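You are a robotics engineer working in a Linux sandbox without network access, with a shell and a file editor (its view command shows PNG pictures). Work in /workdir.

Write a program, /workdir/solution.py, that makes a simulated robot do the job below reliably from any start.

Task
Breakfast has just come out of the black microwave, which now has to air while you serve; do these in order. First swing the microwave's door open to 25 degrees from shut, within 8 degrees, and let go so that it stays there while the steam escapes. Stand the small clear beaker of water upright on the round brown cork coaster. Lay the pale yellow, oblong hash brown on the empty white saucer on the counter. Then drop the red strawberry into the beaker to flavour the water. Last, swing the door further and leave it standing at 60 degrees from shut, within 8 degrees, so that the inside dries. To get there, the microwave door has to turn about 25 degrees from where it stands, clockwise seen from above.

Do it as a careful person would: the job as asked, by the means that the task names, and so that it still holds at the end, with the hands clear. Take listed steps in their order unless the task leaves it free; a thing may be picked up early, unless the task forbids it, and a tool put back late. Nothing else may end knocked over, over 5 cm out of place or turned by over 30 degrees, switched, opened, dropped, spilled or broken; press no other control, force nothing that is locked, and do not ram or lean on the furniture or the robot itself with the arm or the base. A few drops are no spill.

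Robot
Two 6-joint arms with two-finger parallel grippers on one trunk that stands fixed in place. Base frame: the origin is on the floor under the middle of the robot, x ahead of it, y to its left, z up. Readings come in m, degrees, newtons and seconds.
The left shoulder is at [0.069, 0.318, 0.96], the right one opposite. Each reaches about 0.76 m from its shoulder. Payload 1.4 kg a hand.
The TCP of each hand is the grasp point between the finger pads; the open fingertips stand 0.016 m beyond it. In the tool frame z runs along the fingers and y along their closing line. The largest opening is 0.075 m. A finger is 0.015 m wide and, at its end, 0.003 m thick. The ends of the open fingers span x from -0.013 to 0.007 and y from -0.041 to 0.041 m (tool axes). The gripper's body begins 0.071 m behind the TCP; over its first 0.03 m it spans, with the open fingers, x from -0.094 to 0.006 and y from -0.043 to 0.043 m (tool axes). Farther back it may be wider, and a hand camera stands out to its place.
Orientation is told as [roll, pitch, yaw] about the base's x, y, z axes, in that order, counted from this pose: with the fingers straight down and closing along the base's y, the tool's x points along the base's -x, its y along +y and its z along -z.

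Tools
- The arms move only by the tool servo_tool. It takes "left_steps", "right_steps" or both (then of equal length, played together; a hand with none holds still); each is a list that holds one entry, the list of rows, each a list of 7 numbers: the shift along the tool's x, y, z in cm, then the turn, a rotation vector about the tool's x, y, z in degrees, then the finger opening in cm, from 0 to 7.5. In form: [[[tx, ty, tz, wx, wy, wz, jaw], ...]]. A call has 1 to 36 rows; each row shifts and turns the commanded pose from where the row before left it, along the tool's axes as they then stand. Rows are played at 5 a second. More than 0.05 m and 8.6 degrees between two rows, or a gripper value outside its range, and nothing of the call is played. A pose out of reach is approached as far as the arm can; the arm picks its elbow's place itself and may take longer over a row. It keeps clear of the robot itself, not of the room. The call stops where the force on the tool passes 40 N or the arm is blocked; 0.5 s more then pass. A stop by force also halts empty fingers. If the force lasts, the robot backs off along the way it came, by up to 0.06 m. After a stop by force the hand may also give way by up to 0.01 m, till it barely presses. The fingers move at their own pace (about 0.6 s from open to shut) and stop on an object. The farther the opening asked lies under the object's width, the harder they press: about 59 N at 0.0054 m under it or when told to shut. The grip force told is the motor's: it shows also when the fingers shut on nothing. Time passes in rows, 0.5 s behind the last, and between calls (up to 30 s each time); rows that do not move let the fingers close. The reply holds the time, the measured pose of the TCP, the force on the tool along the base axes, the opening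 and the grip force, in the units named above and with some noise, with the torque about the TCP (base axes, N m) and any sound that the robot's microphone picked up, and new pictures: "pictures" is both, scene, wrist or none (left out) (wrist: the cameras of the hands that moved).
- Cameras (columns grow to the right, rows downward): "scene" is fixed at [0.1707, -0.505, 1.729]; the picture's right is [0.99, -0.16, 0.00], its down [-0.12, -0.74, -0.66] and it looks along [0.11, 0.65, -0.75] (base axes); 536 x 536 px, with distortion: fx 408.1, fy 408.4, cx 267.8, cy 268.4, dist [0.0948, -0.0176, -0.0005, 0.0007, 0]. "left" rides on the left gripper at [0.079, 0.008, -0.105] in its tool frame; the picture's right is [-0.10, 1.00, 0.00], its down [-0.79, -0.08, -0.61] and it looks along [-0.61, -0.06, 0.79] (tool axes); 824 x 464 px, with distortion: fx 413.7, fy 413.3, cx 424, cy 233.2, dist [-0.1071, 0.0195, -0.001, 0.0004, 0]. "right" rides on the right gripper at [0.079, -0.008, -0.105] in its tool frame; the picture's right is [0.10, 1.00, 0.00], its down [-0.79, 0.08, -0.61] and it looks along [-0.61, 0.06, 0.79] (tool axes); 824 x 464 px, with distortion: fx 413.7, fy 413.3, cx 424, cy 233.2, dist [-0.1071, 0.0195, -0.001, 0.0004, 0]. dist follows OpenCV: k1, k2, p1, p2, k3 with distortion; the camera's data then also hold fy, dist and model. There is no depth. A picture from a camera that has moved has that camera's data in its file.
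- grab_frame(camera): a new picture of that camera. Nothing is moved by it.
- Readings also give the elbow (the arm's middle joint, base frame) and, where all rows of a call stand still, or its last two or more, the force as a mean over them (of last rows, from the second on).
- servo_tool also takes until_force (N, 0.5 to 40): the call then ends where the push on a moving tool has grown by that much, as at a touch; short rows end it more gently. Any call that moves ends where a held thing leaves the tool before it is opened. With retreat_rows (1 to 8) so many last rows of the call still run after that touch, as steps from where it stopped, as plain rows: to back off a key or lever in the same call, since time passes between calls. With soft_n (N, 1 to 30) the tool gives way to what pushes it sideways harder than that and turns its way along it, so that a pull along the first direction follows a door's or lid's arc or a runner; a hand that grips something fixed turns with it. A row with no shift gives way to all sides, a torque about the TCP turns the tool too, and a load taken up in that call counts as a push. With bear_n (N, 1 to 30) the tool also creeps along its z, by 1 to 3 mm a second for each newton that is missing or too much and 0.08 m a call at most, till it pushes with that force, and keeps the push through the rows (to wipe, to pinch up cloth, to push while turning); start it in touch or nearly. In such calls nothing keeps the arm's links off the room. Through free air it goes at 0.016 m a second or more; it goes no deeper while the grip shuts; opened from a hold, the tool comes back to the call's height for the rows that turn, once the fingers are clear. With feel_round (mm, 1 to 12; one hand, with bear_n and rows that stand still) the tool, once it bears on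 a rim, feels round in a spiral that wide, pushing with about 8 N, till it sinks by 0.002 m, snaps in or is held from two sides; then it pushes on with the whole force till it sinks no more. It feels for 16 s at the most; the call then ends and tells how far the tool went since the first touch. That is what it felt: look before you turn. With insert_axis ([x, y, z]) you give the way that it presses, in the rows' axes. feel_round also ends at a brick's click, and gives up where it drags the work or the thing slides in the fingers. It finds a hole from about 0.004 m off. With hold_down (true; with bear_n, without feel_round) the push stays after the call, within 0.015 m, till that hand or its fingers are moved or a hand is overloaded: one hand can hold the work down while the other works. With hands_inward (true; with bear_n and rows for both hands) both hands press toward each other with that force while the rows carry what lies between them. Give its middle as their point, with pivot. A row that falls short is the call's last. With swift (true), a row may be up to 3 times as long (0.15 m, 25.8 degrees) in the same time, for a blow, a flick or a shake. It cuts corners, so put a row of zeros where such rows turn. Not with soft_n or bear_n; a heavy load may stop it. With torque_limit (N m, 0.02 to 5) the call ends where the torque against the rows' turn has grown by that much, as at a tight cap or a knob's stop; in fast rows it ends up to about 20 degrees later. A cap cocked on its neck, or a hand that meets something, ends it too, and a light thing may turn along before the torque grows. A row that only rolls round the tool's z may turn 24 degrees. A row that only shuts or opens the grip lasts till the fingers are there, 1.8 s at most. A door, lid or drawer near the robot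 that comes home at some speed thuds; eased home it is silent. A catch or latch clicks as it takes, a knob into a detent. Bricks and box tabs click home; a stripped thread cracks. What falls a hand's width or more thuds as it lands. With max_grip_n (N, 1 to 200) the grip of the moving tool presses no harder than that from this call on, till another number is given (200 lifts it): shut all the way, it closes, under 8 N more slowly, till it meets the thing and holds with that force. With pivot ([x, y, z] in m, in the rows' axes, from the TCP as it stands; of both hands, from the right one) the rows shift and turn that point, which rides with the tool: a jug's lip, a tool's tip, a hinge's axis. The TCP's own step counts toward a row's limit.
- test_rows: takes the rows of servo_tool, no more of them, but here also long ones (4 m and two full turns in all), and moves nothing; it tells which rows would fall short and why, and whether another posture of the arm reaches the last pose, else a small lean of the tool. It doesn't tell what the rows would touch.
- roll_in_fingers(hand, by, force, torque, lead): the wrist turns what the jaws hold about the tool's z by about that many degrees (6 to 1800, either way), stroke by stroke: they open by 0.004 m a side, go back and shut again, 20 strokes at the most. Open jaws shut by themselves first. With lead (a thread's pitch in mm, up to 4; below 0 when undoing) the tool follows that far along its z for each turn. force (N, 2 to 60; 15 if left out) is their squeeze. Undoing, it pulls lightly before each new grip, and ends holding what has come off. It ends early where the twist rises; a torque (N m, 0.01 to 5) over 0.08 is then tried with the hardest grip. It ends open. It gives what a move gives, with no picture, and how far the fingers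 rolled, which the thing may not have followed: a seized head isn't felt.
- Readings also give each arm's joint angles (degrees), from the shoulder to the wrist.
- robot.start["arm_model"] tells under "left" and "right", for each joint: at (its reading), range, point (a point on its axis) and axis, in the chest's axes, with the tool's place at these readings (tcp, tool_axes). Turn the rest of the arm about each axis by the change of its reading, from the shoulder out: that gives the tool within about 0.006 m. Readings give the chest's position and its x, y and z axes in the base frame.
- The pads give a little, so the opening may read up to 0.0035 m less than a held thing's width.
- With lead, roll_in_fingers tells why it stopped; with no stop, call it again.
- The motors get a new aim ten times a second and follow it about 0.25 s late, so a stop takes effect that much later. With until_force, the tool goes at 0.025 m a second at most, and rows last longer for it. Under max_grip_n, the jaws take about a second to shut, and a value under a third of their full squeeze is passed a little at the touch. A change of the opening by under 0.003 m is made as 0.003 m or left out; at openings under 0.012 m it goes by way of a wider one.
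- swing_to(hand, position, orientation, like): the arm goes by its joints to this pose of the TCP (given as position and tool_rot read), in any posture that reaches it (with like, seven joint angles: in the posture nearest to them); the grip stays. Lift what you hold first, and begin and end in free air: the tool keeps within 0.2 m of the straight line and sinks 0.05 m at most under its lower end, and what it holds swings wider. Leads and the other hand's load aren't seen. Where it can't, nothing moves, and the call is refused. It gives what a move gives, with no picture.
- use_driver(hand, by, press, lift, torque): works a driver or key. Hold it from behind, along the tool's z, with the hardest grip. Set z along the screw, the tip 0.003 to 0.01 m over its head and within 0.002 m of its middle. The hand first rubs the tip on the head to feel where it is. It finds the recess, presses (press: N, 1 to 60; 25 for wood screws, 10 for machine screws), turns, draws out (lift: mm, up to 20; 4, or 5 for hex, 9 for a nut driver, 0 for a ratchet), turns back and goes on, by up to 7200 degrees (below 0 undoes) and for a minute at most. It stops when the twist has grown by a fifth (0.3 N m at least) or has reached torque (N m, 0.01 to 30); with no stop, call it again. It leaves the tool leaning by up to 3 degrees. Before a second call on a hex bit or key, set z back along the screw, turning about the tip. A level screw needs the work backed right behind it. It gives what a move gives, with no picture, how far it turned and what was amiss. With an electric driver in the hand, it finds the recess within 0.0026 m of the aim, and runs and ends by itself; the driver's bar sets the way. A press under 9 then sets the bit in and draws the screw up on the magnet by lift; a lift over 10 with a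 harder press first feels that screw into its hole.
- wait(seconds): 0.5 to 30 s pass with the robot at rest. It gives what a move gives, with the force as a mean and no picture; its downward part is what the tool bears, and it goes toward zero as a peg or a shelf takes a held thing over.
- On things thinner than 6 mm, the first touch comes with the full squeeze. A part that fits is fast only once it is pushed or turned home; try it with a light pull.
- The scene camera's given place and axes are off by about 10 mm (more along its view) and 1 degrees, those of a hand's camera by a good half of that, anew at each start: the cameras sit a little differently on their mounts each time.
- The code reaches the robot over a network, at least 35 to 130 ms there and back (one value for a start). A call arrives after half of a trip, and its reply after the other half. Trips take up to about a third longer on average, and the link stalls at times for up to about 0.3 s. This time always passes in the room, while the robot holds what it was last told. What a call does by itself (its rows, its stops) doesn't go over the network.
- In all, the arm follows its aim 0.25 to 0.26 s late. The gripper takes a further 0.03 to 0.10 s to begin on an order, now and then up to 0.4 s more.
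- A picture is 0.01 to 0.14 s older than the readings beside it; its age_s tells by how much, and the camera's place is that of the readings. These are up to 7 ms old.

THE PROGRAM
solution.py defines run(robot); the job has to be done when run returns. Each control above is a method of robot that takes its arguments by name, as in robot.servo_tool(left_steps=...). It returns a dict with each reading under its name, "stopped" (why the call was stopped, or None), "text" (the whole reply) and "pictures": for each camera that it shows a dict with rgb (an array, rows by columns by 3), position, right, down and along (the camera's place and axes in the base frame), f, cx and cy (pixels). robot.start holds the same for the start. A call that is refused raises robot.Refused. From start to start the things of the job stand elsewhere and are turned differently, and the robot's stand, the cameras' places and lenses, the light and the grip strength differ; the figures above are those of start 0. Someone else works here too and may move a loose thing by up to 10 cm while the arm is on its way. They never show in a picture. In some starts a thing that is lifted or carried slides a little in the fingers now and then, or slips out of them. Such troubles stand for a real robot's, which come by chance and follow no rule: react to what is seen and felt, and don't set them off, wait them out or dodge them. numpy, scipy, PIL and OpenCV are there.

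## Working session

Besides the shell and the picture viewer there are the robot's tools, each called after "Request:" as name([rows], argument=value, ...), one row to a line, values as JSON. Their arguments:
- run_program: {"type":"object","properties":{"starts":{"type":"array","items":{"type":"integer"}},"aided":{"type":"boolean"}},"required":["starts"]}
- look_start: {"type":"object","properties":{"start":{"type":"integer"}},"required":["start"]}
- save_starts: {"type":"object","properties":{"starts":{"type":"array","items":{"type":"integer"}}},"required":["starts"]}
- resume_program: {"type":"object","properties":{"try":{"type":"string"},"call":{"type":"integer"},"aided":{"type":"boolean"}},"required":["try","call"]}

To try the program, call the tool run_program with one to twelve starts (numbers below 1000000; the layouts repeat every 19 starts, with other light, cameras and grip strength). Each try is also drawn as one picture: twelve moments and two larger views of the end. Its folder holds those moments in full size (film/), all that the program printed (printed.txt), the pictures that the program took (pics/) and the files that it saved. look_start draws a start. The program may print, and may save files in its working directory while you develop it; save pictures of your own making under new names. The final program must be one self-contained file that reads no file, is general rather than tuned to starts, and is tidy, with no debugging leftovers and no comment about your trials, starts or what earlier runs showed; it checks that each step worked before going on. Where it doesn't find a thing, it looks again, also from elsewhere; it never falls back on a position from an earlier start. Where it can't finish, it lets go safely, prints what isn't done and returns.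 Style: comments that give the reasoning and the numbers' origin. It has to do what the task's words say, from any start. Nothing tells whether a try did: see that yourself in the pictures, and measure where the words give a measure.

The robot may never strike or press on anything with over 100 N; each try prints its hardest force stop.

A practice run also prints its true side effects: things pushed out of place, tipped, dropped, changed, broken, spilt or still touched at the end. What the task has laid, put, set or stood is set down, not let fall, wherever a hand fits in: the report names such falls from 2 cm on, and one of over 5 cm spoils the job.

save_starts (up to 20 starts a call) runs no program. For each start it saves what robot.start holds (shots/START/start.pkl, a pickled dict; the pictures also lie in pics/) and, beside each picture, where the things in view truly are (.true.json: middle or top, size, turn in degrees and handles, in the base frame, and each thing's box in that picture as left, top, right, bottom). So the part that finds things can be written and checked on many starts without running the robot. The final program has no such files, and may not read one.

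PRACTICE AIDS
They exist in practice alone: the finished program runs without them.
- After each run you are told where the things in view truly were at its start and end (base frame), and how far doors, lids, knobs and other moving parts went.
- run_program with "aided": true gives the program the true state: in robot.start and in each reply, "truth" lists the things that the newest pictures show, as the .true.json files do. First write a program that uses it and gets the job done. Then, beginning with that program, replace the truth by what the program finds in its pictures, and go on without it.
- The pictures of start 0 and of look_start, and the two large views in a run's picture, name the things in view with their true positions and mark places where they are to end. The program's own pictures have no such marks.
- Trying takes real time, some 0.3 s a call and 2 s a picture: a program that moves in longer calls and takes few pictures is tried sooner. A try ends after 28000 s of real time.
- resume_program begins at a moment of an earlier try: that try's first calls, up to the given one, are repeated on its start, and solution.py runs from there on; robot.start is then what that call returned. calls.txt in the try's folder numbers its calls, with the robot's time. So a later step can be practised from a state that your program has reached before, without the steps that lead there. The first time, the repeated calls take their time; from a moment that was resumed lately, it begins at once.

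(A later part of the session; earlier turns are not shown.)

```bash
cd /workdir && cat src/f_job.py
```

```text
# ---------------------------------------------------------------------------------- job

@dataclass
class Grip:
    """How a thing is taken and where it goes."""
    pinch: tuple  # the point of the tool that comes to lie over the thing's origin,
    height: float  # this high, or as much higher as keeps the fingertips off the counter
    width: float  # the opening on the thing
    opening: float  # the opening on the way to it
    release: float  # and to let it go
    force: float
    hover: float  # from this far back the fingertips pass over it
    onto: Shape  # what it is put on or in
    rest: float  # the height of its foot over the counter when it is let go
    tips: float  # the least height of the fingertips over that
    above: float  # how much higher it arrives, to clear the rim of its goal
    # The holds to choose from, the best of each first: the hand's heading from the thing's,
    # a skew added to that, tilt, lean, and a shift along the thing.
    turns: tuple
    skews: tuple
    tilts: tuple
    leans: tuple = (0,)
    shifts: tuple = (0,)


TIP_CLEARANCE = 0.003  # of the fingertips over the counter: twice the error left after looking
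GRIPS = {
    # Held well above its centre of mass, the beaker hangs upright by itself.
    BEAKER: Grip(pinch=(0, 0, 0), height=0.056, width=0.059, opening=WIDE_OPEN, release=WIDE_OPEN, force=15, hover=0.075,
                 onto=COASTER, rest=COASTER.height, tips=0, above=0.035,
                 turns=tuple(range(0, 360, 12)), skews=(0,), tilts=(30, 20, 10, 40, 48)),
    # Soft food keeps a dent from 7 N on. Both are taken across, where they are widest.
    HASH_BROWN: Grip(pinch=(0, 0, 0.010), height=0.008, width=0.054, opening=0.068, release=0.063, force=2.2, hover=0.036,
                     onto=SAUCER, rest=IN_SAUCER, tips=0, above=0.025,
                     turns=(0, 180), skews=(0, 8, -8, 16, -16),
                     tilts=(10, 0, 5, 15, 20, 25, 30, 38, 46, -5, -10, -20),
                     leans=(0, 6, -6), shifts=(0, 0.01, -0.01)),
    # Fingertips that open inside the beaker would wedge in it, so they stay above its rim.
    STRAWBERRY: Grip(pinch=(-0.002, 0, 0.006), height=0.0155, width=0.033, opening=0.055, release=0.041, force=1.5,
                     hover=0.045, onto=BEAKER, rest=COASTER.height + BEAKER.height, tips=0.011, above=0.016,
                     turns=(0, 180), skews=(0, 12, -12, 24, -24, 36, -36),
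                     tilts=(10, 0, 20, 30, 40, 48, -10), leans=(0, 10, -10, 18, -18)),
}

# Poses (x, y, z, heading, tilt) in front of the counter and 0.2 m above it. From the first
# ones the cameras see the whole worktop and the microwave; at the others an arm waits.
SURVEY = {"left": ((0.24, 0.42, 1.05, 25, 33), (0.25, 0.36, 1.05, 12, 28), (0.25, 0.32, 1.04, 0, 16),
                   (0.28, 0.20, 1.05, -10, 14), (0.28, 0.05, 1.05, -30, 16)),
          "right": ((0.28, -0.15, 1.05, 20, 14), (0.28, 0.0, 1.05, 30, 20), (0.28, -0.02, 1.04, 0, 22))}
PARKING = {"left": ((0.24, 0.31, 1.04, 0, 18), (0.24, 0.25, 1.05, -15, 18)),
           "right": ((0.24, -0.26, 1.04, 10, 18), (0.24, -0.21, 1.05, 20, 18))}
HANDLE_OPENING, HANDLE_FORCE = 0.042, 40  # the catch may take up to 40 N
HANDLE_RELEASE = 0.027  # a finger that opened farther might nudge the door behind the bar
# From this height the fingers clear the beaker, wherever it may have been put.
SEARCH_HEIGHT = 0.125
AWKWARD = 7  # the cost of a hold that leaves only about 0.007 of room
ATTEMPTS = 8


def listed(poses):
    return [(np.array(pose[:3]), hand_axes(*pose[3:])) for pose in poses]


def tips_above(pose, opening, height):
    """The tool poses, raised if need be to keep the fingertips at this height."""
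    corners = block([-0.005, -opening / 2, 0.016], [0.007, opening / 2, 0.016])
    lowest = pose[0][..., 2] + (pose[1][..., 2, :] @ corners.T).min(axis=-1)
    return pose[0] + np.multiply.outer(np.maximum(height - lowest, 0), UP), pose[1]


def cheapest(cost, count):
    """Indices of the count lowest finite costs."""
    order = np.argsort(cost)[:count]
    return order[np.isfinite(cost[order])]


class Job:
    def __init__(self, robot):
        self.world = Map()
        self.room = Room(self.world)
        self.left, self.right = self.hands = [Hand(robot, name, self.room) for name in ("left", "right")]
        self.left.other, self.right.other = self.right, self.left
        self.tried = []  # the tool poses of the holds begun in the present step

    def repetition(self, poses):
        """A cost that makes a second attempt differ from the first, if another hold is as good."""
        return sum(1.5 * np.exp(-(way_length(tried, poses) / 0.04) ** 2) for tried in self.tried)

    # -------------------------------------------------------------------------- looking

    def look(self, hand, shot=None):
        """Takes a picture and updates the map and the pose of what the hand holds."""
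        read, picture, gap = shot or hand.photograph()
        view = self.world.open_view(hand.side, read, hand.mount, picture, gap)
        if hand.load:
            self.check_load(hand, view)
        self.world.take_in(view)
        if self.room.clutter and not hand.load and view.sightings:
            self.room.clutter.carve(view)
        return view

    def survey(self):
        """Finds the cameras' mounts, the things, the microwave and the clutter."""
        for hand in self.hands:
            hand.set_jaw(WIDE_OPEN)
            hand.move(raised(hand.pose, max(0.97 - hand.pose[0][2], 0)), step=TRAVEL)
        self.park(self.right)
        views = []
        for hand in self.hands:
            shots = []
            for pose in listed(SURVEY[hand.name]):
                hand.travel([pose])
                shots.append(hand.photograph())
            for pose in listed(PARKING[hand.name]) + listed(SURVEY[hand.name]):
                if hand.find_mount(shots):
                    break
                hand.travel([(pose[0] + [0.04, 0, 0], pose[1])])  # more counter behind the tips
                shots.append(hand.photograph())
            views += [self.look(hand, shot) for shot in shots]
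            self.park(hand)
        # The early pictures carve the clutter with what is known of the arms' errors by now.
        self.room.clutter = Clutter(self.world)
        state = self.world.state.copy()
        for slots in self.world.arm_slots.values():
            state[slots[-6:]] = 0
        for view in views:
            view.camera = view.camera_at(state)
            self.room.clutter.carve(view)
        return True

    def park(self, hand):
        spots = listed(PARKING[hand.name])
        if min(way_length(hand.pose, spot) for spot in spots) > 0.03:
            hand.travel(spots)

    def nearest_hand(self, point):
        return min(self.hands, key=lambda hand: norm((hand.pose[0] - point)[:2]) - 0.5 * hand.side * point[1])

    def viewpoints(self, hand, point, tilts):
        """Reachable poses, the best first, that point the fingers at the point from afar."""
        heading, tilt, distance = grid(range(-100, 101, 20), tilts, (0.13, 0.16, 0.2))
        axes = hand_axes(heading, tilt)
        position = point - distance[:, None] * axes[..., 2]
        cost = hand.strain(position, axes) + 3 * way_length(hand.pose, (position, axes))
        return [(position[index], axes[index]) for index in cheapest(cost, 60)]

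    def inspect(self, hand, point, found, tilts=(5, 20, 35), views=3):
        """Looks at the point from different sides till found(view) holds."""
        self.park(hand.other)
        poses = self.viewpoints(hand, point, tilts)
        for _ in range(views):
            if not poses:
                break
            taken = poses[hand.travel(poses[:6])]
            if found(self.look(hand)):
                return True
            poses = [pose for pose in poses if norm(turn_between(pose[1], taken[1])) > 0.55]
        return False

    def find(self, thing):
        """Makes sure that the map holds the thing, searching the worktop if it doesn't."""
        if thing.known or thing.held:
            return
        for hand in self.hands:
            hand.rise(SEARCH_HEIGHT)
        last = self.world.place(thing.shape)
        if last[:2].any() and self.inspect(self.nearest_hand(last), last, lambda view: thing.known):
            return
        for hand in self.hands:
            self.park(hand.other)
            for shift, swing in ((0, 0), (0.04, 12)):  # the fingers hide other parts the second time
                for position, axes in listed(SURVEY[hand.name]):
                    try:
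                        hand.travel([(position + [shift, 0, 0], about_z(swing) @ axes)])
                    except Trouble:
                        continue
                    self.look(hand)
                    if thing.known:
                        return
        raise Trouble(f"the {thing.name} is nowhere to be seen")

    # ------------------------------------------------------------------------- the door

    def handle_poses(self, angle, aside, tilt, height):
        """Tool poses on the handle; aside is 0 when facing the door, 90 from its free edge."""
        hinge, _ = self.world.pose(OVEN)
        heading = self.world.heading(self.world.oven) - angle
        position = hinge + about_z(heading) @ HANDLE_AT + np.multiply.outer(height, UP)
        return position, hand_axes(heading + aside, tilt)

    def door_plans(self, hand, target):
        """Ways to hold the handle from the door's angle to the target, the best first."""
        aside, slide, tilt, height = grid(range(-20, 111, 10), range(-30, 31, 15),
                                          (55, 65, 75, 85), (0.14, 0.17, 0.195))
        # The round bar lets the hand slide about it, but the less the better.
        cost = (slide / 30) ** 2 + ((tilt - 80) / 40) ** 2
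        start = self.world.door_angle
        if start < 5:  # the catch is pulled open best from straight in front
            cost += (aside / 50) ** 2
        cost += self.repetition(self.handle_poses(np.full(len(cost), start), aside, tilt, height))
        for share, back in ((0, 0), (1, 0), (0.5, 0), (0, 0.06), (1, 0.05)):
            live = np.isfinite(cost)
            angle = start + share * (target - start)
            poses = self.handle_poses(np.full(live.sum(), angle), (aside + share * slide)[live],
                                      tilt[live], height[live])
            cost[live] += 0.4 * hand.strain(*backed_off(poses, back), gap=HANDLE_OPENING,
                                            without=[HANDLE], door_angles=angle)
        return [(aside[i], slide[i], tilt[i], height[i]) for i in cheapest(cost, 8)]

    def see_door(self, hand):
        oven = self.world.oven
        self.find(oven)
        if not oven.fresh:
            position, axes = self.world.pose(HANDLE)
            if not self.inspect(hand, position + axes @ HANDLE_AT + 0.14 * UP,
                                lambda view: oven.fresh, tilts=(45, 60, 75)):
                self.world.doubt_door(self.world.door_angle, 15)
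                raise Trouble("the door's handle is not where it should be")

    def pull_door(self, hand, target):
        world = self.world
        plans = self.door_plans(hand, target)
        if not plans:  # no one hold lasts all the way; the next attempt goes on from half way
            target = (world.door_angle + target) / 2
            plans = self.door_plans(hand, target)
        self.park(hand.other)
        hand.set_jaw(WIDE_OPEN, max_grip_n=HANDLE_FORCE)
        aside, slide, tilt, height = plans[hand.travel(
            [backed_off(self.handle_poses(world.door_angle, plan[0], *plan[2:]), 0.06) for plan in plans])]
        self.tried.append(self.handle_poses(world.door_angle, aside, tilt, height))
        self.look(hand)
        if not world.oven.fresh:
            # While it is shut, the oven can be searched for afresh.
            world.oven.known = world.door_doubt() > 0
            hand.move(backed_off(hand.pose, 0.05))
            raise Trouble("the door's handle is not in front of the hand")
        hand.set_jaw(HANDLE_OPENING)
        start = world.door_angle
        on_handle = self.handle_poses(start, aside, tilt, height)
        hand.move(backed_off(on_handle, 0.025))
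        hand.settle(0.002)
        try:
            hand.move(on_handle, until_force=TOUCH_FORCE)
            hand.set_jaw(0)
            if not 0.008 < hand.gap < 0.02:
                raise Trouble("the fingers missed the door's handle")
            shares = np.linspace(0, 1, int(abs(target - start) / 1.2) + 3)
            shares = 0.5 - 0.5 * np.cos(np.pi * shares)
            arc = self.handle_poses(start + shares * (target - start), aside + shares * slide,
                                    np.full(len(shares), tilt), np.full(len(shares), height))
            hand.play(*world.read_pose(hand.side, *arc))
        finally:
            # The door stands where the hand is now, unless the bar slipped out on the way.
            hinge, axes = world.pose(OVEN)
            reach = (hand.pose[0] - hinge) @ axes
            angle = np.degrees(np.arctan2(-reach[0], -reach[1]) - np.arctan2(-HANDLE_AT[0], -HANDLE_AT[1]))
            world.doubt_door(max(angle, 0), 2 if hand.gap > 0.008 else 15)
            hand.set_jaw(HANDLE_RELEASE if hand.jaw == 0 else hand.jaw)
            hand.move(backed_off(hand.pose, 0.05))
            hand.set_jaw(WIDE_OPEN)
        self.look(hand)

    def swing_door(self, target):
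        """One attempt; True once the door is seen to stand within 4 of the 8 degrees allowed."""
        hand = self.left
        self.find(self.world.oven)
        if abs(self.world.door_angle - target) > 4:
            self.pull_door(hand, target)
        self.see_door(hand)
        return abs(self.world.door_angle - target) <= 4

    # ------------------------------------------------------------------ the loose things

    def grasp_poses(self, shape, turns, skews, tilts, leans, shifts):
        grip = GRIPS[shape]
        place, turned = self.world.pose(shape)
        axes = hand_axes(heading_of(turned) + turns + skews, tilts, leans)
        position = place + np.multiply.outer(shifts, turned[:, 0]) + grip.height * UP - axes @ grip.pinch
        return tips_above((position, axes), grip.opening, place[2] + TIP_CLEARANCE)

    def load_after(self, shape, plan, pose):
        """How the thing lies in fingers that shut at the pose: centred and square to them."""
        turns, _, tilts, _, _ = plan
        position = (self.world.place(shape) - pose[0]) @ pose[1] * [1, 0, 1]
        return shape, position, hand_axes(turns, tilts).T

    def goal_of(self, shape):
        """Where the thing's foot is to be when it is let go."""
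        grip = GRIPS[shape]
        return self.world.place(grip.onto) * [1, 1, 0] + (self.world.level + grip.rest) * UP

    @staticmethod
    def release_poses(load, goal, turns, pitches):
        """Tool poses that have the load level and centred at the goal, turned and pitched."""
< truncated lines 295-330 >
...np.isfinite(cost)
                cost[live] += weight * hand.strain(pose[0][live], pose[1][live], **around)
            for index in cheapest(cost, 30):
                pose = poses[0][index], poses[1][index]
                load = self.load_after(shape, holds[:, index], pose)
                total = cost[index] + self.release_plans(hand, load, self.goal_of(shape), pose[1])[2].min()
                if np.isfinite(total):
                    plans.append((total, hand, holds[:, index]))
        return sorted(plans, key=lambda plan: plan[0])

    def choose_holds(self, shape):
        """The hand that is to take the thing, and its best holds."""
        thing, place = self.world.things[shape], self.world.place(shape)
        for hand in self.hands:  # the plans count on the idle arm being out of the way
            if hand.pose[0][1] * hand.side < 0.2:
                self.park(hand)
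        plans = self.grasp_plans(shape)

        def easy(view):
            plans[:] = self.grasp_plans(shape) if thing.known else []
            return not thing.known or plans and plans[0][0] < AWKWARD

        # Pictures from above carve away what only seems to be in the way.
        if not plans or plans[0][0] > AWKWARD and not self.tried:
            self.inspect(self.nearest_hand(place), place, easy, tilts=(0, 15, 30))
        if not plans:
            raise Trouble(f"no hand can take the {shape.name} where it was")
        taker = plans[0][1]
        return taker, [hold for _, hand, hold in plans if hand is taker][:6]

    def under(self, point):
        """The things that the point lies on or in."""
        return [thing.shape for thing in self.world.standing()
                if point[2] > self.world.level + 0.002
                and norm((point - self.world.place(thing.shape))[:2]) < thing.shape.radius]

    def pick_up(self, shape):
        """Takes the thing and returns the hand; looks twice on the way, for it may be moved."""
        world, grip, thing = self.world, GRIPS[shape], self.world.things[shape]
        hand, plans = self.choose_holds(shape)
        self.park(hand.other)
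        holds = [self.grasp_poses(shape, *plan) for plan in plans]
        try:
            plan = plans[hand.travel([backed_off(hold, grip.hover) for hold in holds])]
        except Trouble:
            self.tried += holds
            raise
        hand.set_jaw(grip.opening, max_grip_n=NO_GRIP_LIMIT)
        planned = grasp = self.grasp_poses(shape, *plan)
        self.tried.append(grasp)
        try:
            for back, allowed in ((grip.hover / 2, 0.012), (0, 0.005), (0, 0.004)):
                self.look(hand)
                if not (thing.fresh if allowed > 0.004 else thing.known):
                    raise Trouble(f"the {shape.name} is not in front of the hand")
                planned, grasp = grasp, self.grasp_poses(shape, *plan)
                if norm(grasp[0] - planned[0]) > allowed or norm(turn_between(grasp[1], planned[1])) > 0.2:
                    raise Trouble(f"the {shape.name} has been moved")
                goal = backed_off(grasp, back)
                hand.move(goal, until_force=TOUCH_FORCE)
                hand.settle()
            load = self.load_after(shape, plan, hand.pose)
            if shape is BEAKER:
                hand.grasp_firmly(grip.force)
            else:
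                hand.grasp_gently(grip.width, grip.force)
            if not grip.width - 0.009 < hand.gap < grip.width + 0.012:
                raise Trouble(f"the fingers did not close on the {shape.name}")
        except Trouble as trouble:
            if isinstance(trouble, Blocked):  # holds like this one are the last to be tried again
                self.tried += [grasp] * 4
            hand.set_jaw(grip.opening)
            depth = (planned[0] - hand.pose[0]) @ hand.pose[1][:, 2]
            hand.move(backed_off(hand.pose, max(grip.hover - depth, 0)))
            hand.set_jaw(WIDE_OPEN)
            raise
        hand.load = load
        thing.held = True
        return hand

    def check_load(self, hand, view):
        """Measures how the load lies in the fingers, and hides it from the map."""
        shape, position, axes = hand.load
        tcp, tool = hand.pose
        # It can slide along the pads and swing about the closing line. Water stays level.
        swing, start = (0.01, np.eye(3)) if shape is BEAKER else (0.15, tool @ axes)
        # A small outline says little about the distance, so the food is held to the shorter
        # way that it can slide: the berry sinks, the flat hash brown moves along.
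        along, sinking = {BEAKER: (0.004, 0.005), HASH_BROWN: (0.004, 0.0015), STRAWBERRY: (0.0007, 0.005)}[shape]
        spread = np.array([along, 0.001, sinking, 0.01, swing, swing])
        forward = np.cross(tool[:, 1], UP) / norm(tool[:2, 1])
        frame = np.stack([forward, tool[:, 1], np.cross(forward, tool[:, 1])], axis=-1)
        # A fit finds it from about 0.008 off, so some are begun where it would have slid to.
        slides = ((0, 0, 0), (0.01, 0, 0), (-0.01, 0, 0)) if shape is HASH_BROWN else \
            ((0, 0, 0), (0, 0, -0.01), (0, 0, -0.02))[:3 if shape is BEAKER else 1]
        fits = [Sighting(view, shape, tcp + tool @ position + frame @ slide, start, spread, frame=frame,
                         reach=reach, by_colour=shape is not BEAKER) for slide in slides for reach in (10, 24)]
        for later in fits[2:]:
            later.merit -= 0.08  # the same outline fitted from another start is no reason to believe in a slide
        view.held = best = max(fits, key=lambda sighting: sighting.merit)
        if best.convincing(0.25, 0.55):
            hand.load = shape, (best.position - tcp) @ tool, axes if shape is BEAKER else tool.T @ best.axes
        outline = view.cover(shape.points @ (tool @ hand.load[2]).T + tcp + tool @ hand.load[1])
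        view.free = view.free * (1 - cv2.dilate(outline, np.ones((7, 7))))

    def holds(self, hand):
        return hand.gap > GRIPS[hand.load[0]].width - 0.012

    def look_with_load(self, hand):
        if self.holds(hand):
            self.look(hand)
        if not self.holds(hand):
            raise Trouble(f"the {hand.load[0].name} slipped out of the fingers")

    def unload(self, hand, spread):
        """Enters the load in the map where it is now, or under there."""
        shape, position, axes = hand.load
        tcp, tool = hand.pose
        thing, place = self.world.things[shape], tcp + tool @ position
        self.world.put(thing, place, heading_of(tool @ axes), spread)
        thing.lift, thing.fresh, hand.load = self.world.lift_at(shape, place), False, None

    def let_go(self, hand, release):
        """Lowers the load to the release pose, opens and draws back."""
        grip = GRIPS[hand.load[0]]
        hand.move(raised(release, 0.008))
        hand.settle()
        # 3 mm too low, which the soft joints take up, so that it rests before it is let go.
        hand.move(raised(release, -0.003), step=0.004)
        self.unload(hand, 0.008)
        hand.set_jaw(grip.release)
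        hand.sag = np.zeros(6)
        hand.move(backed_off(release, grip.hover))
        hand.set_jaw(WIDE_OPEN)
        if hand.gap < WIDE_OPEN - 0.005:  # the fingers are wedged in the beaker: put it back
            hand.move(raised(release, -0.003), step=0.004)
            hand.set_jaw(0.015, max_grip_n=NO_GRIP_LIMIT)
            hand.move(raised(release, grip.hover))
            hand.set_jaw(WIDE_OPEN)

    def carry(self, hand, goal):
        """Brings the load over the goal, and returns its turn and pitch there."""
        turns, pitches, cost = self.release_plans(hand, hand.load, goal, hand.pose[1])
        plans = [(turns[index], pitches[index]) for index in cheapest(cost, 6)]
        above = GRIPS[hand.load[0]].above
        plan = plans[hand.travel([raised(self.release_poses(hand.load, goal, *plan), above)
                                  for plan in plans])]
        hand.settle(0.003)
        self.look_with_load(hand)
        return plan

    def look_around(self, hand, thing):
        """Looks for the thing past the load, which is kept level, from farther back."""
        position, axes = hand.pose
        behind = axes @ [1, 0, -1] * [1, 1, 0]  # the camera's side
        behind /= norm(behind)
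        for back, swing in ((0.05, 25), (0.05, -25), (0.11, 25), (0.11, -25)):
            turned = about_z(swing)
            goal = position + back * turned @ behind + 0.02 * UP, turned @ axes
            if np.isfinite(hand.strain(goal[0][None], goal[1][None])[0]) and hand.route(goal):
                hand.travel([goal])
                self.look_with_load(hand)
                if thing.fresh:
                    return
        raise Trouble(f"the {thing.name} is not to be seen past the {hand.load[0].name}")

    def set_down(self, hand):
        """Carries the load to its goal, makes sure that this is still there, and lets go."""
        shape = hand.load[0]
        onto = self.world.things[GRIPS[shape].onto]
        hand.move(raised(hand.pose, max(GRIPS[shape].above, 0.025)))
        hand.settle(0.004)
        self.look_with_load(hand)
        just_seen = False  # from beside it, for the load may hide it from straight above
        for _ in range(5):
            try:
                if onto.known:
                    plan = self.carry(hand, self.goal_of(shape))
                    release = self.release_poses(hand.load, self.goal_of(shape), *plan)
                if not (onto.fresh or onto.known and just_seen):
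                    self.look_around(hand, onto)
                    just_seen = True
                elif norm((release[0] - hand.pose[0])[:2]) < 0.012 and release[0][2] < hand.pose[0][2] - 0.008:
                    return self.let_go(hand, release)
            except Blocked:  # the load may have slid down and touched early
                if not hand.load:
                    return
                self.tried.append(hand.pose)
                self.look_with_load(hand)
        raise Trouble(f"the {onto.name} is not under the hand")

    def put_aside(self, hand, origin):
        """Sets the load down where it was taken from or, if that is no longer free, nearby."""
        world, shape = self.world, hand.load[0]
        x, y = grid(np.arange(0.34, 0.5, 0.02), np.arange(-0.2, 0.3, 0.02))
        spots = np.stack([x, y, world.level + 0 * x], axis=-1)
        spots = spots[self.room.distance(spots + 0.003 * UP, [], world.door_angle)[0] > shape.radius + 0.02]
        for spot in [origin, *spots[np.argsort(norm(spots - origin))[:6]]]:
            try:
                plan = self.carry(hand, spot)
                return self.let_go(hand, self.release_poses(hand.load, spot, *plan))
            except Trouble:
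                if not hand.load or not self.holds(hand):
                    return

    def recover(self, hand, origin):
        """After trouble with a load: empties the hand and looks where the thing is now."""
        thing = self.world.things[hand.load[0]]
        hand.set_jaw(0)  # shuts on nothing if the load is gone
        if self.holds(hand):
            self.put_aside(hand, origin)
        if hand.load and not self.holds(hand):
            self.unload(hand, 0.02)
            hand.rise(SEARCH_HEIGHT)
            hand.set_jaw(WIDE_OPEN)
        if not hand.load:
            self.confirm(hand, thing)

    def confirm(self, hand, thing):
        """Looks at a thing that has left the fingers till it is seen, wherever that is."""
        world = self.world
        place = world.place(thing.shape)
        found = lambda view: thing.fresh
        if thing.shape is STRAWBERRY:  # it lies in the beaker, or else has to be found anew
            thing.known = False

            def found(view):
                thing.held = not thing.fresh and world.in_beaker(view)
                return thing.fresh or thing.held
        if not found(self.look(hand)) and not self.inspect(hand, place, found):
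            thing.known = False

    def at_goal(self, shape):
        world, thing = self.world, self.world.things[shape]
        if shape is STRAWBERRY:
            return thing.held
        # The beaker's foot is wholly on the coaster up to 0.021 from the middle.
        return thing.known and norm((world.place(shape) - self.goal_of(shape))[:2]) < 0.018

    def serve(self, shape):
        """One attempt; True once the thing is seen at its goal."""
        for thing in self.world.things.values():
            self.find(thing)
        if self.at_goal(shape):
            return True
        origin = self.world.place(shape)
        hand = self.pick_up(shape)
        try:
            self.set_down(hand)
        except Trouble:
            if hand.load:
                self.recover(hand, origin)
            raise
        self.confirm(hand, self.world.things[shape])
        return self.at_goal(shape)

    # ------------------------------------------------------------------------ the whole

    def put_back(self):
        """Serves again what has since been seen away from its goal."""
        return all(self.serve(shape) for shape in (BEAKER, HASH_BROWN)
                   if self.world.things[shape].known and not self.at_goal(shape))

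    def attempt(self, step):
        self.tried = []
        for _ in range(ATTEMPTS):
            try:
                if step():
                    return True
            except Trouble as trouble:
                print("Trouble:", trouble)
                if any(hand.load for hand in self.hands):
                    return False
        return False

    def finish(self):
        """Leaves the hands open and clear of everything."""
        for hand in self.hands:
            try:
                if hand.load:  # no planned way was left, so it is lowered till it rests
                    tcp, tool = hand.pose
                    foot = (tcp + tool @ hand.load[1])[2] - self.world.level
                    try:
                        hand.move(raised(hand.pose, -foot), step=0.004, until_force=TOUCH_FORCE)
                    finally:
                        self.unload(hand, 0.02)
                        hand.set_jaw(WIDE_OPEN)
                hand.rise(SEARCH_HEIGHT)
            except Trouble as trouble:
                print("Trouble:", trouble)


def run(robot):
    job = Job(robot)
    steps = [("the look round", job.survey),
             ("the door at 25 degrees", lambda: job.swing_door(25)),
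             ("the beaker on the coaster", lambda: job.serve(BEAKER)),
             ("the hash brown on the saucer", lambda: job.serve(HASH_BROWN)),
             ("the strawberry in the beaker", lambda: job.put_back() and job.serve(STRAWBERRY)),
             ("the door at 60 degrees", lambda: job.put_back() and job.swing_door(60))]
    for index, (name, step) in enumerate(steps):
        if not job.attempt(step):
            print("Not done:", ", ".join(name for name, _ in steps[index:]))
            break
    job.finish()
```

```bash
cd /workdir && sed -n 292,333p src/f_job.py; cat src/z_dev.py; cat build.py
```

```text
    @staticmethod
    def release_poses(load, goal, turns, pitches):
        """Tool poses that have the load level and centred at the goal, turned and pitched."""
        shape, position, axes = load
        middle = (shape.points.min(axis=0) + shape.points.max(axis=0)) / 2
        tool = about_z(turns) @ axes.T @ about_y(pitches)
        pose = goal + middle[2] * UP - tool @ (position + axes @ middle), tool
        return tips_above(pose, GRIPS[shape].release, goal[2] + GRIPS[shape].tips)

    def release_plans(self, hand, load, goal, now):
        """Turns, pitches and their costs for letting the load go; now: the tool's axes."""
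        shape = load[0]
        grip = GRIPS[shape]
        rolled = shape is STRAWBERRY and goal[2] > self.world.level + 0.03  # it may drop in any way up
        swing, pitches = grid(range(-140, 141, 10), (0, -15, 15, -30, 30) if rolled else (0,))
        turns = heading_of(now @ load[2]) + swing
        poses = self.release_poses(load, goal, turns, pitches)
        cost = 0.5 * (swing / 60) ** 2 + 0.3 * (pitches / 15) ** 2 + self.repetition(poses)
        around = dict(gap=grip.release, without=[shape, *self.under(goal)])
        cost += hand.strain(*poses, load=load_spheres(*load), **around)
        for pose in (raised(poses, grip.above), backed_off(poses, grip.hover)):
            cost += 0.3 * hand.strain(*pose, load=np.zeros((0, 4)), **around)
        return turns, pitches, cost

    def grasp_plans(self, shape):
        """Cost, hand and hold of the grasps that allow a good release too, the best first."""
        grip, plans = GRIPS[shape], []
        holds = np.array(grid(grip.turns, grip.skews, grip.tilts, grip.leans, grip.shifts))
        _, skews, tilts, leans, shifts = holds
        poses = self.grasp_poses(shape, *holds)
        around = dict(gap=grip.opening, without=[shape, *self.under(self.world.place(shape))])
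        for hand in self.hands:
            # The farthest skew, lean and shift each cost about as much as 0.015 less clearance.
            cost = ((tilts - grip.tilts[0]) / 30) ** 2 + 4 * ramp(-hand.side * self.world.place(shape)[1], 0, 0.4)
            cost += self.repetition(poses)
            for values, weight in ((skews, 16 if shape is HASH_BROWN else 2.5), (leans, 1.5), (shifts, 1.0)):
                cost += weight * (values / max(abs(values).max(), 1e-9)) ** 2
            for weight, pose in ((1, poses), (0.3, raised(poses, 0.02)), (0.3, backed_off(poses, grip.hover))):
                live = np.isfinite(cost)
                cost[live] += weight * hand.strain(pose[0][live], pose[1][live], **around)
            for index in cheapest(cost, 30):
                pose = poses[0][index], poses[1][index]
# ------------------------------------------------------------ development logging (not final)
import pickle, time, traceback
np.set_printoptions(precision=4, suppress=True, linewidth=200)
_LOG = []; _SNAP = []; _F = None; _T = {}; _N = [0]; _JOB = []
_NAME = {'cork coaster': COASTER, 'side saucer': SAUCER, 'hash brown': HASH_BROWN, 'strawberry': STRAWBERRY, 'water beaker': BEAKER}
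def _log(*a):
    print(*a, file=_F, flush=True)
class _Proxy:
    def __init__(s, r): s.r = r; s.start = r.start; s.Refused = r.Refused; s.n = 0; s.note(r.start)
    def note(s, r):
        for t in r.get('truth') or []: _T[t['name']] = t
    def servo_tool(s, **kw):
        h = 'left' if 'left_steps' in kw else 'right'; rows = np.array(kw[h + '_steps'][0])
        r = s.r.servo_tool(**kw); s.n += 1; s.note(r); _LOG.append((kw, r))
        extra = [l for l in r['text'].split('\n') if 'reach' in l or not l.startswith(('left', 'right', 'time', 'chest', 'truth'))]
        hand = [x for x in _JOB[0].hands if x.name == h][0]
        p = np.array(r[h + '_position'])
        _log(' #%d t%.1f %s n%d jaw%.1f' % (s.n, r['time'], h[0], len(rows), rows[-1, 6]), p, 'err', ((p - hand.wanted[0]) * 1000).round(1), '%.1f' % np.degrees(norm(turn_between(hand.wanted[1], Rotation.from_euler('xyz', r[h + '_tool_rot'], degrees=True).as_matrix() @ FINGERS_DOWN))), 'F', r[h + '_force'], 'gap', r[h + '_finger_gap'], r[h + '_grip_force'],
             {k: v for k, v in kw.items() if 'steps' not in k and k != 'pictures'} or '', r['stopped'] or '', ' / '.join(extra)[:200])
        return r
def _draw(view, m, held):
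    im = np.array(view.picture['rgb']).copy()
    for sh in [t.shape for t in m.standing()] + ([HANDLE, DOOR] if m.oven.known else []):
        P = m.points(sh)
        if view.depth(P).min() > .02: cv2.polylines(im, [(cv2.convexHull(view.project(P).astype(np.float32)) * 16).astype(np.int32)], True, (0, 255, 255), 1, cv2.LINE_AA, 4)
    for s in view.sightings + held:
        for e in getattr(s, 'edges', []): cv2.circle(im, tuple(int(x) for x in e * 16), 20, (255, 0, 255) if s in held else (0, 255, 0), -1, cv2.LINE_AA, 4)
    cv2.drawContours(im, cv2.findContours((view.free < .5).astype('uint8'), cv2.RETR_LIST, cv2.CHAIN_APPROX_SIMPLE)[0], -1, (255, 0, 0), 1)
    cv2.putText(im, str(_N[0]), (5, 25), 0, .9, (255, 255, 0), 2)
    cv2.imwrite('ov_%02d.jpg' % _N[0], im[..., ::-1], [1, 88])
_look = Job.look
def _look2(self, hand, shot=None):
    m = self.world; shot = shot or hand.photograph()
    _SNAP.append(dict(state=m.state.copy(), cov=m.covariance.copy(), things={t.name: {k: v for k, v in vars(t).items() if k != 'shape'} for t in [*m.things.values(), m.oven]}, looked=dict(m.looked_from), colour=dict(m.counter_colour),
                      side=hand.side, mount=hand.mount, load=hand.load and (hand.load[0].name, *hand.load[1:]), shot=shot, truth=dict(_T)))
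    view = _look(self, hand, shot); _N[0] += 1
    held = [view.held] if hasattr(view, 'held') else []
    _draw(view, m, held)
    err = {sh: ((m.place(sh)[:2] - _T[n]['centre'][:2] - (about_z(_T[n]['yaw'])[:2, 0] * .0046 if sh is STRAWBERRY else 0)) * 1000).round().astype(int).tolist() for n, sh in _NAME.items() if n in _T}
    _log('LOOK', _N[0], hand.name[0], 'lev %.4f door %.1f' % (m.level, m.door_angle), ' '.join('%s v%.1f s%.2f f%.1f x%.0f%s|' % (s.shape.name[:4], s.visible, s.support, s.filled, s.surprise, err.get(s.shape, '')) for s in view.sightings),
         'LOST ' + str([t.name for t in m.things.values() if not t.known]) if not all(t.known for t in m.things.values()) else '',
         'HELD %s %s rot %s %s' % (hand.load[0].name, (hand.load[1] * 1000).round(1), np.degrees(turn_between(np.eye(3), hand.pose[1] @ hand.load[2])).round(), 'v%.1f s%.2f true %s' % (held[0].visible, held[0].support, [((np.array(_T[n]['centre']) - hand.pose[0] - hand.pose[1] @ (hand.load[1] + hand.load[2] @ (sh.points.min(0) + sh.points.max(0)) / 2)) * 1000).round() for n, sh in _NAME.items() if sh is hand.load[0] and n in _T])) if hand.load else '')
    return view
Job.look = _look2
def _wrap(cls, name, show=lambda a: ''):
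    f = getattr(cls, name)
    def g(self, *a, **k):
        _log('>>', name, show(a))
        try: return f(self, *a, **k)
        except Trouble as t: _log('!!', name, t); raise
    setattr(cls, name, g)
for _n in ('pull_door', 'set_down', 'let_go', 'inspect', 'see_door', 'look_around', 'put_aside', 'recover', 'confirm'): _wrap(Job, _n)
_wrap(Job, 'pick_up', lambda a: a[0].name)
_ib = Map.in_beaker
def _ib2(self, view):
    r = _ib(self, view); _log('RED %.3f' % view.redness); return r
Map.in_beaker = _ib2
_sj = Hand.set_jaw
def _sj2(self, o, **k):
    if o == 0 or self.jaw == 0:
        p, R = self.pose; y = R[:, 1]
        _log('JAW', o, self.name, 'true', p, 'h%.0f t%.0f lean%.0f' % (np.degrees(np.arctan2(-y[0], y[1])), np.degrees(np.arccos(-R[2, 2])), np.degrees(np.arcsin(y[2]))), 'z-level %.4f' % (p[2] - self.world.level))
    return _sj(self, o, **k)
Hand.set_jaw = _sj2
_init = Job.__init__
def _init2(self, robot):
    _init(self, robot); _JOB[:] = [self]
Job.__init__ = _init2
_run = run
def run(robot):
    global _F
    _F = open('log.txt', 'w'); _LOG.clear(); _SNAP.clear(); _N[0] = 0; _T.clear(); t0 = time.time()
    try: _run(_Proxy(robot))
    except Exception:
        _log(traceback.format_exc()); print('CRASH', traceback.format_exc()[-300:])
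    finally:
        for kw, r in [(None, robot.start)] + _LOG:
            for c in (r.get('pictures') or {}).values():
                if not isinstance(c['rgb'], bytes): c['rgb'] = cv2.imencode('.png', np.array(c['rgb']))[1].tobytes()
        pickle.dump((robot.start, _LOG, _SNAP), open('log.pkl', 'wb')); _log('END %.0fs' % (time.time() - t0)); _F.close()
_st = Hand.settle
def _st2(self, *a):
    o = norm(self.read[0] - self.wanted[0])
    try: _st(self, *a)
    finally: _log('SETTLE %.1f %.1f' % (o * 1000, norm(self.read[0] - self.wanted[0]) * 1000), 'load' if self.load else '')
Hand.settle = _st2
_gp = Job.grasp_plans
def _gp2(self, shape):
    p = _gp(self, shape); _log('PLAN', shape.name, *(('%.1f' % p[0][0], p[0][1].name, p[0][2]) if p else ('NONE',))); return p
Job.grasp_plans = _gp2
import glob,sys
parts=[f for f in sorted(glob.glob('/workdir/src/[a-y]_*.py'))]
def text(dev): return '\n\n'.join(open(f).read().rstrip('\n')+'\n' for f in parts+(['/workdir/src/z_dev.py'] if dev else []))
open('/workdir/prog.py','w').write(text(False))
if len(sys.argv)>1: open('/workdir/solution.py','w').write(text(sys.argv[1]=='dev'))
```

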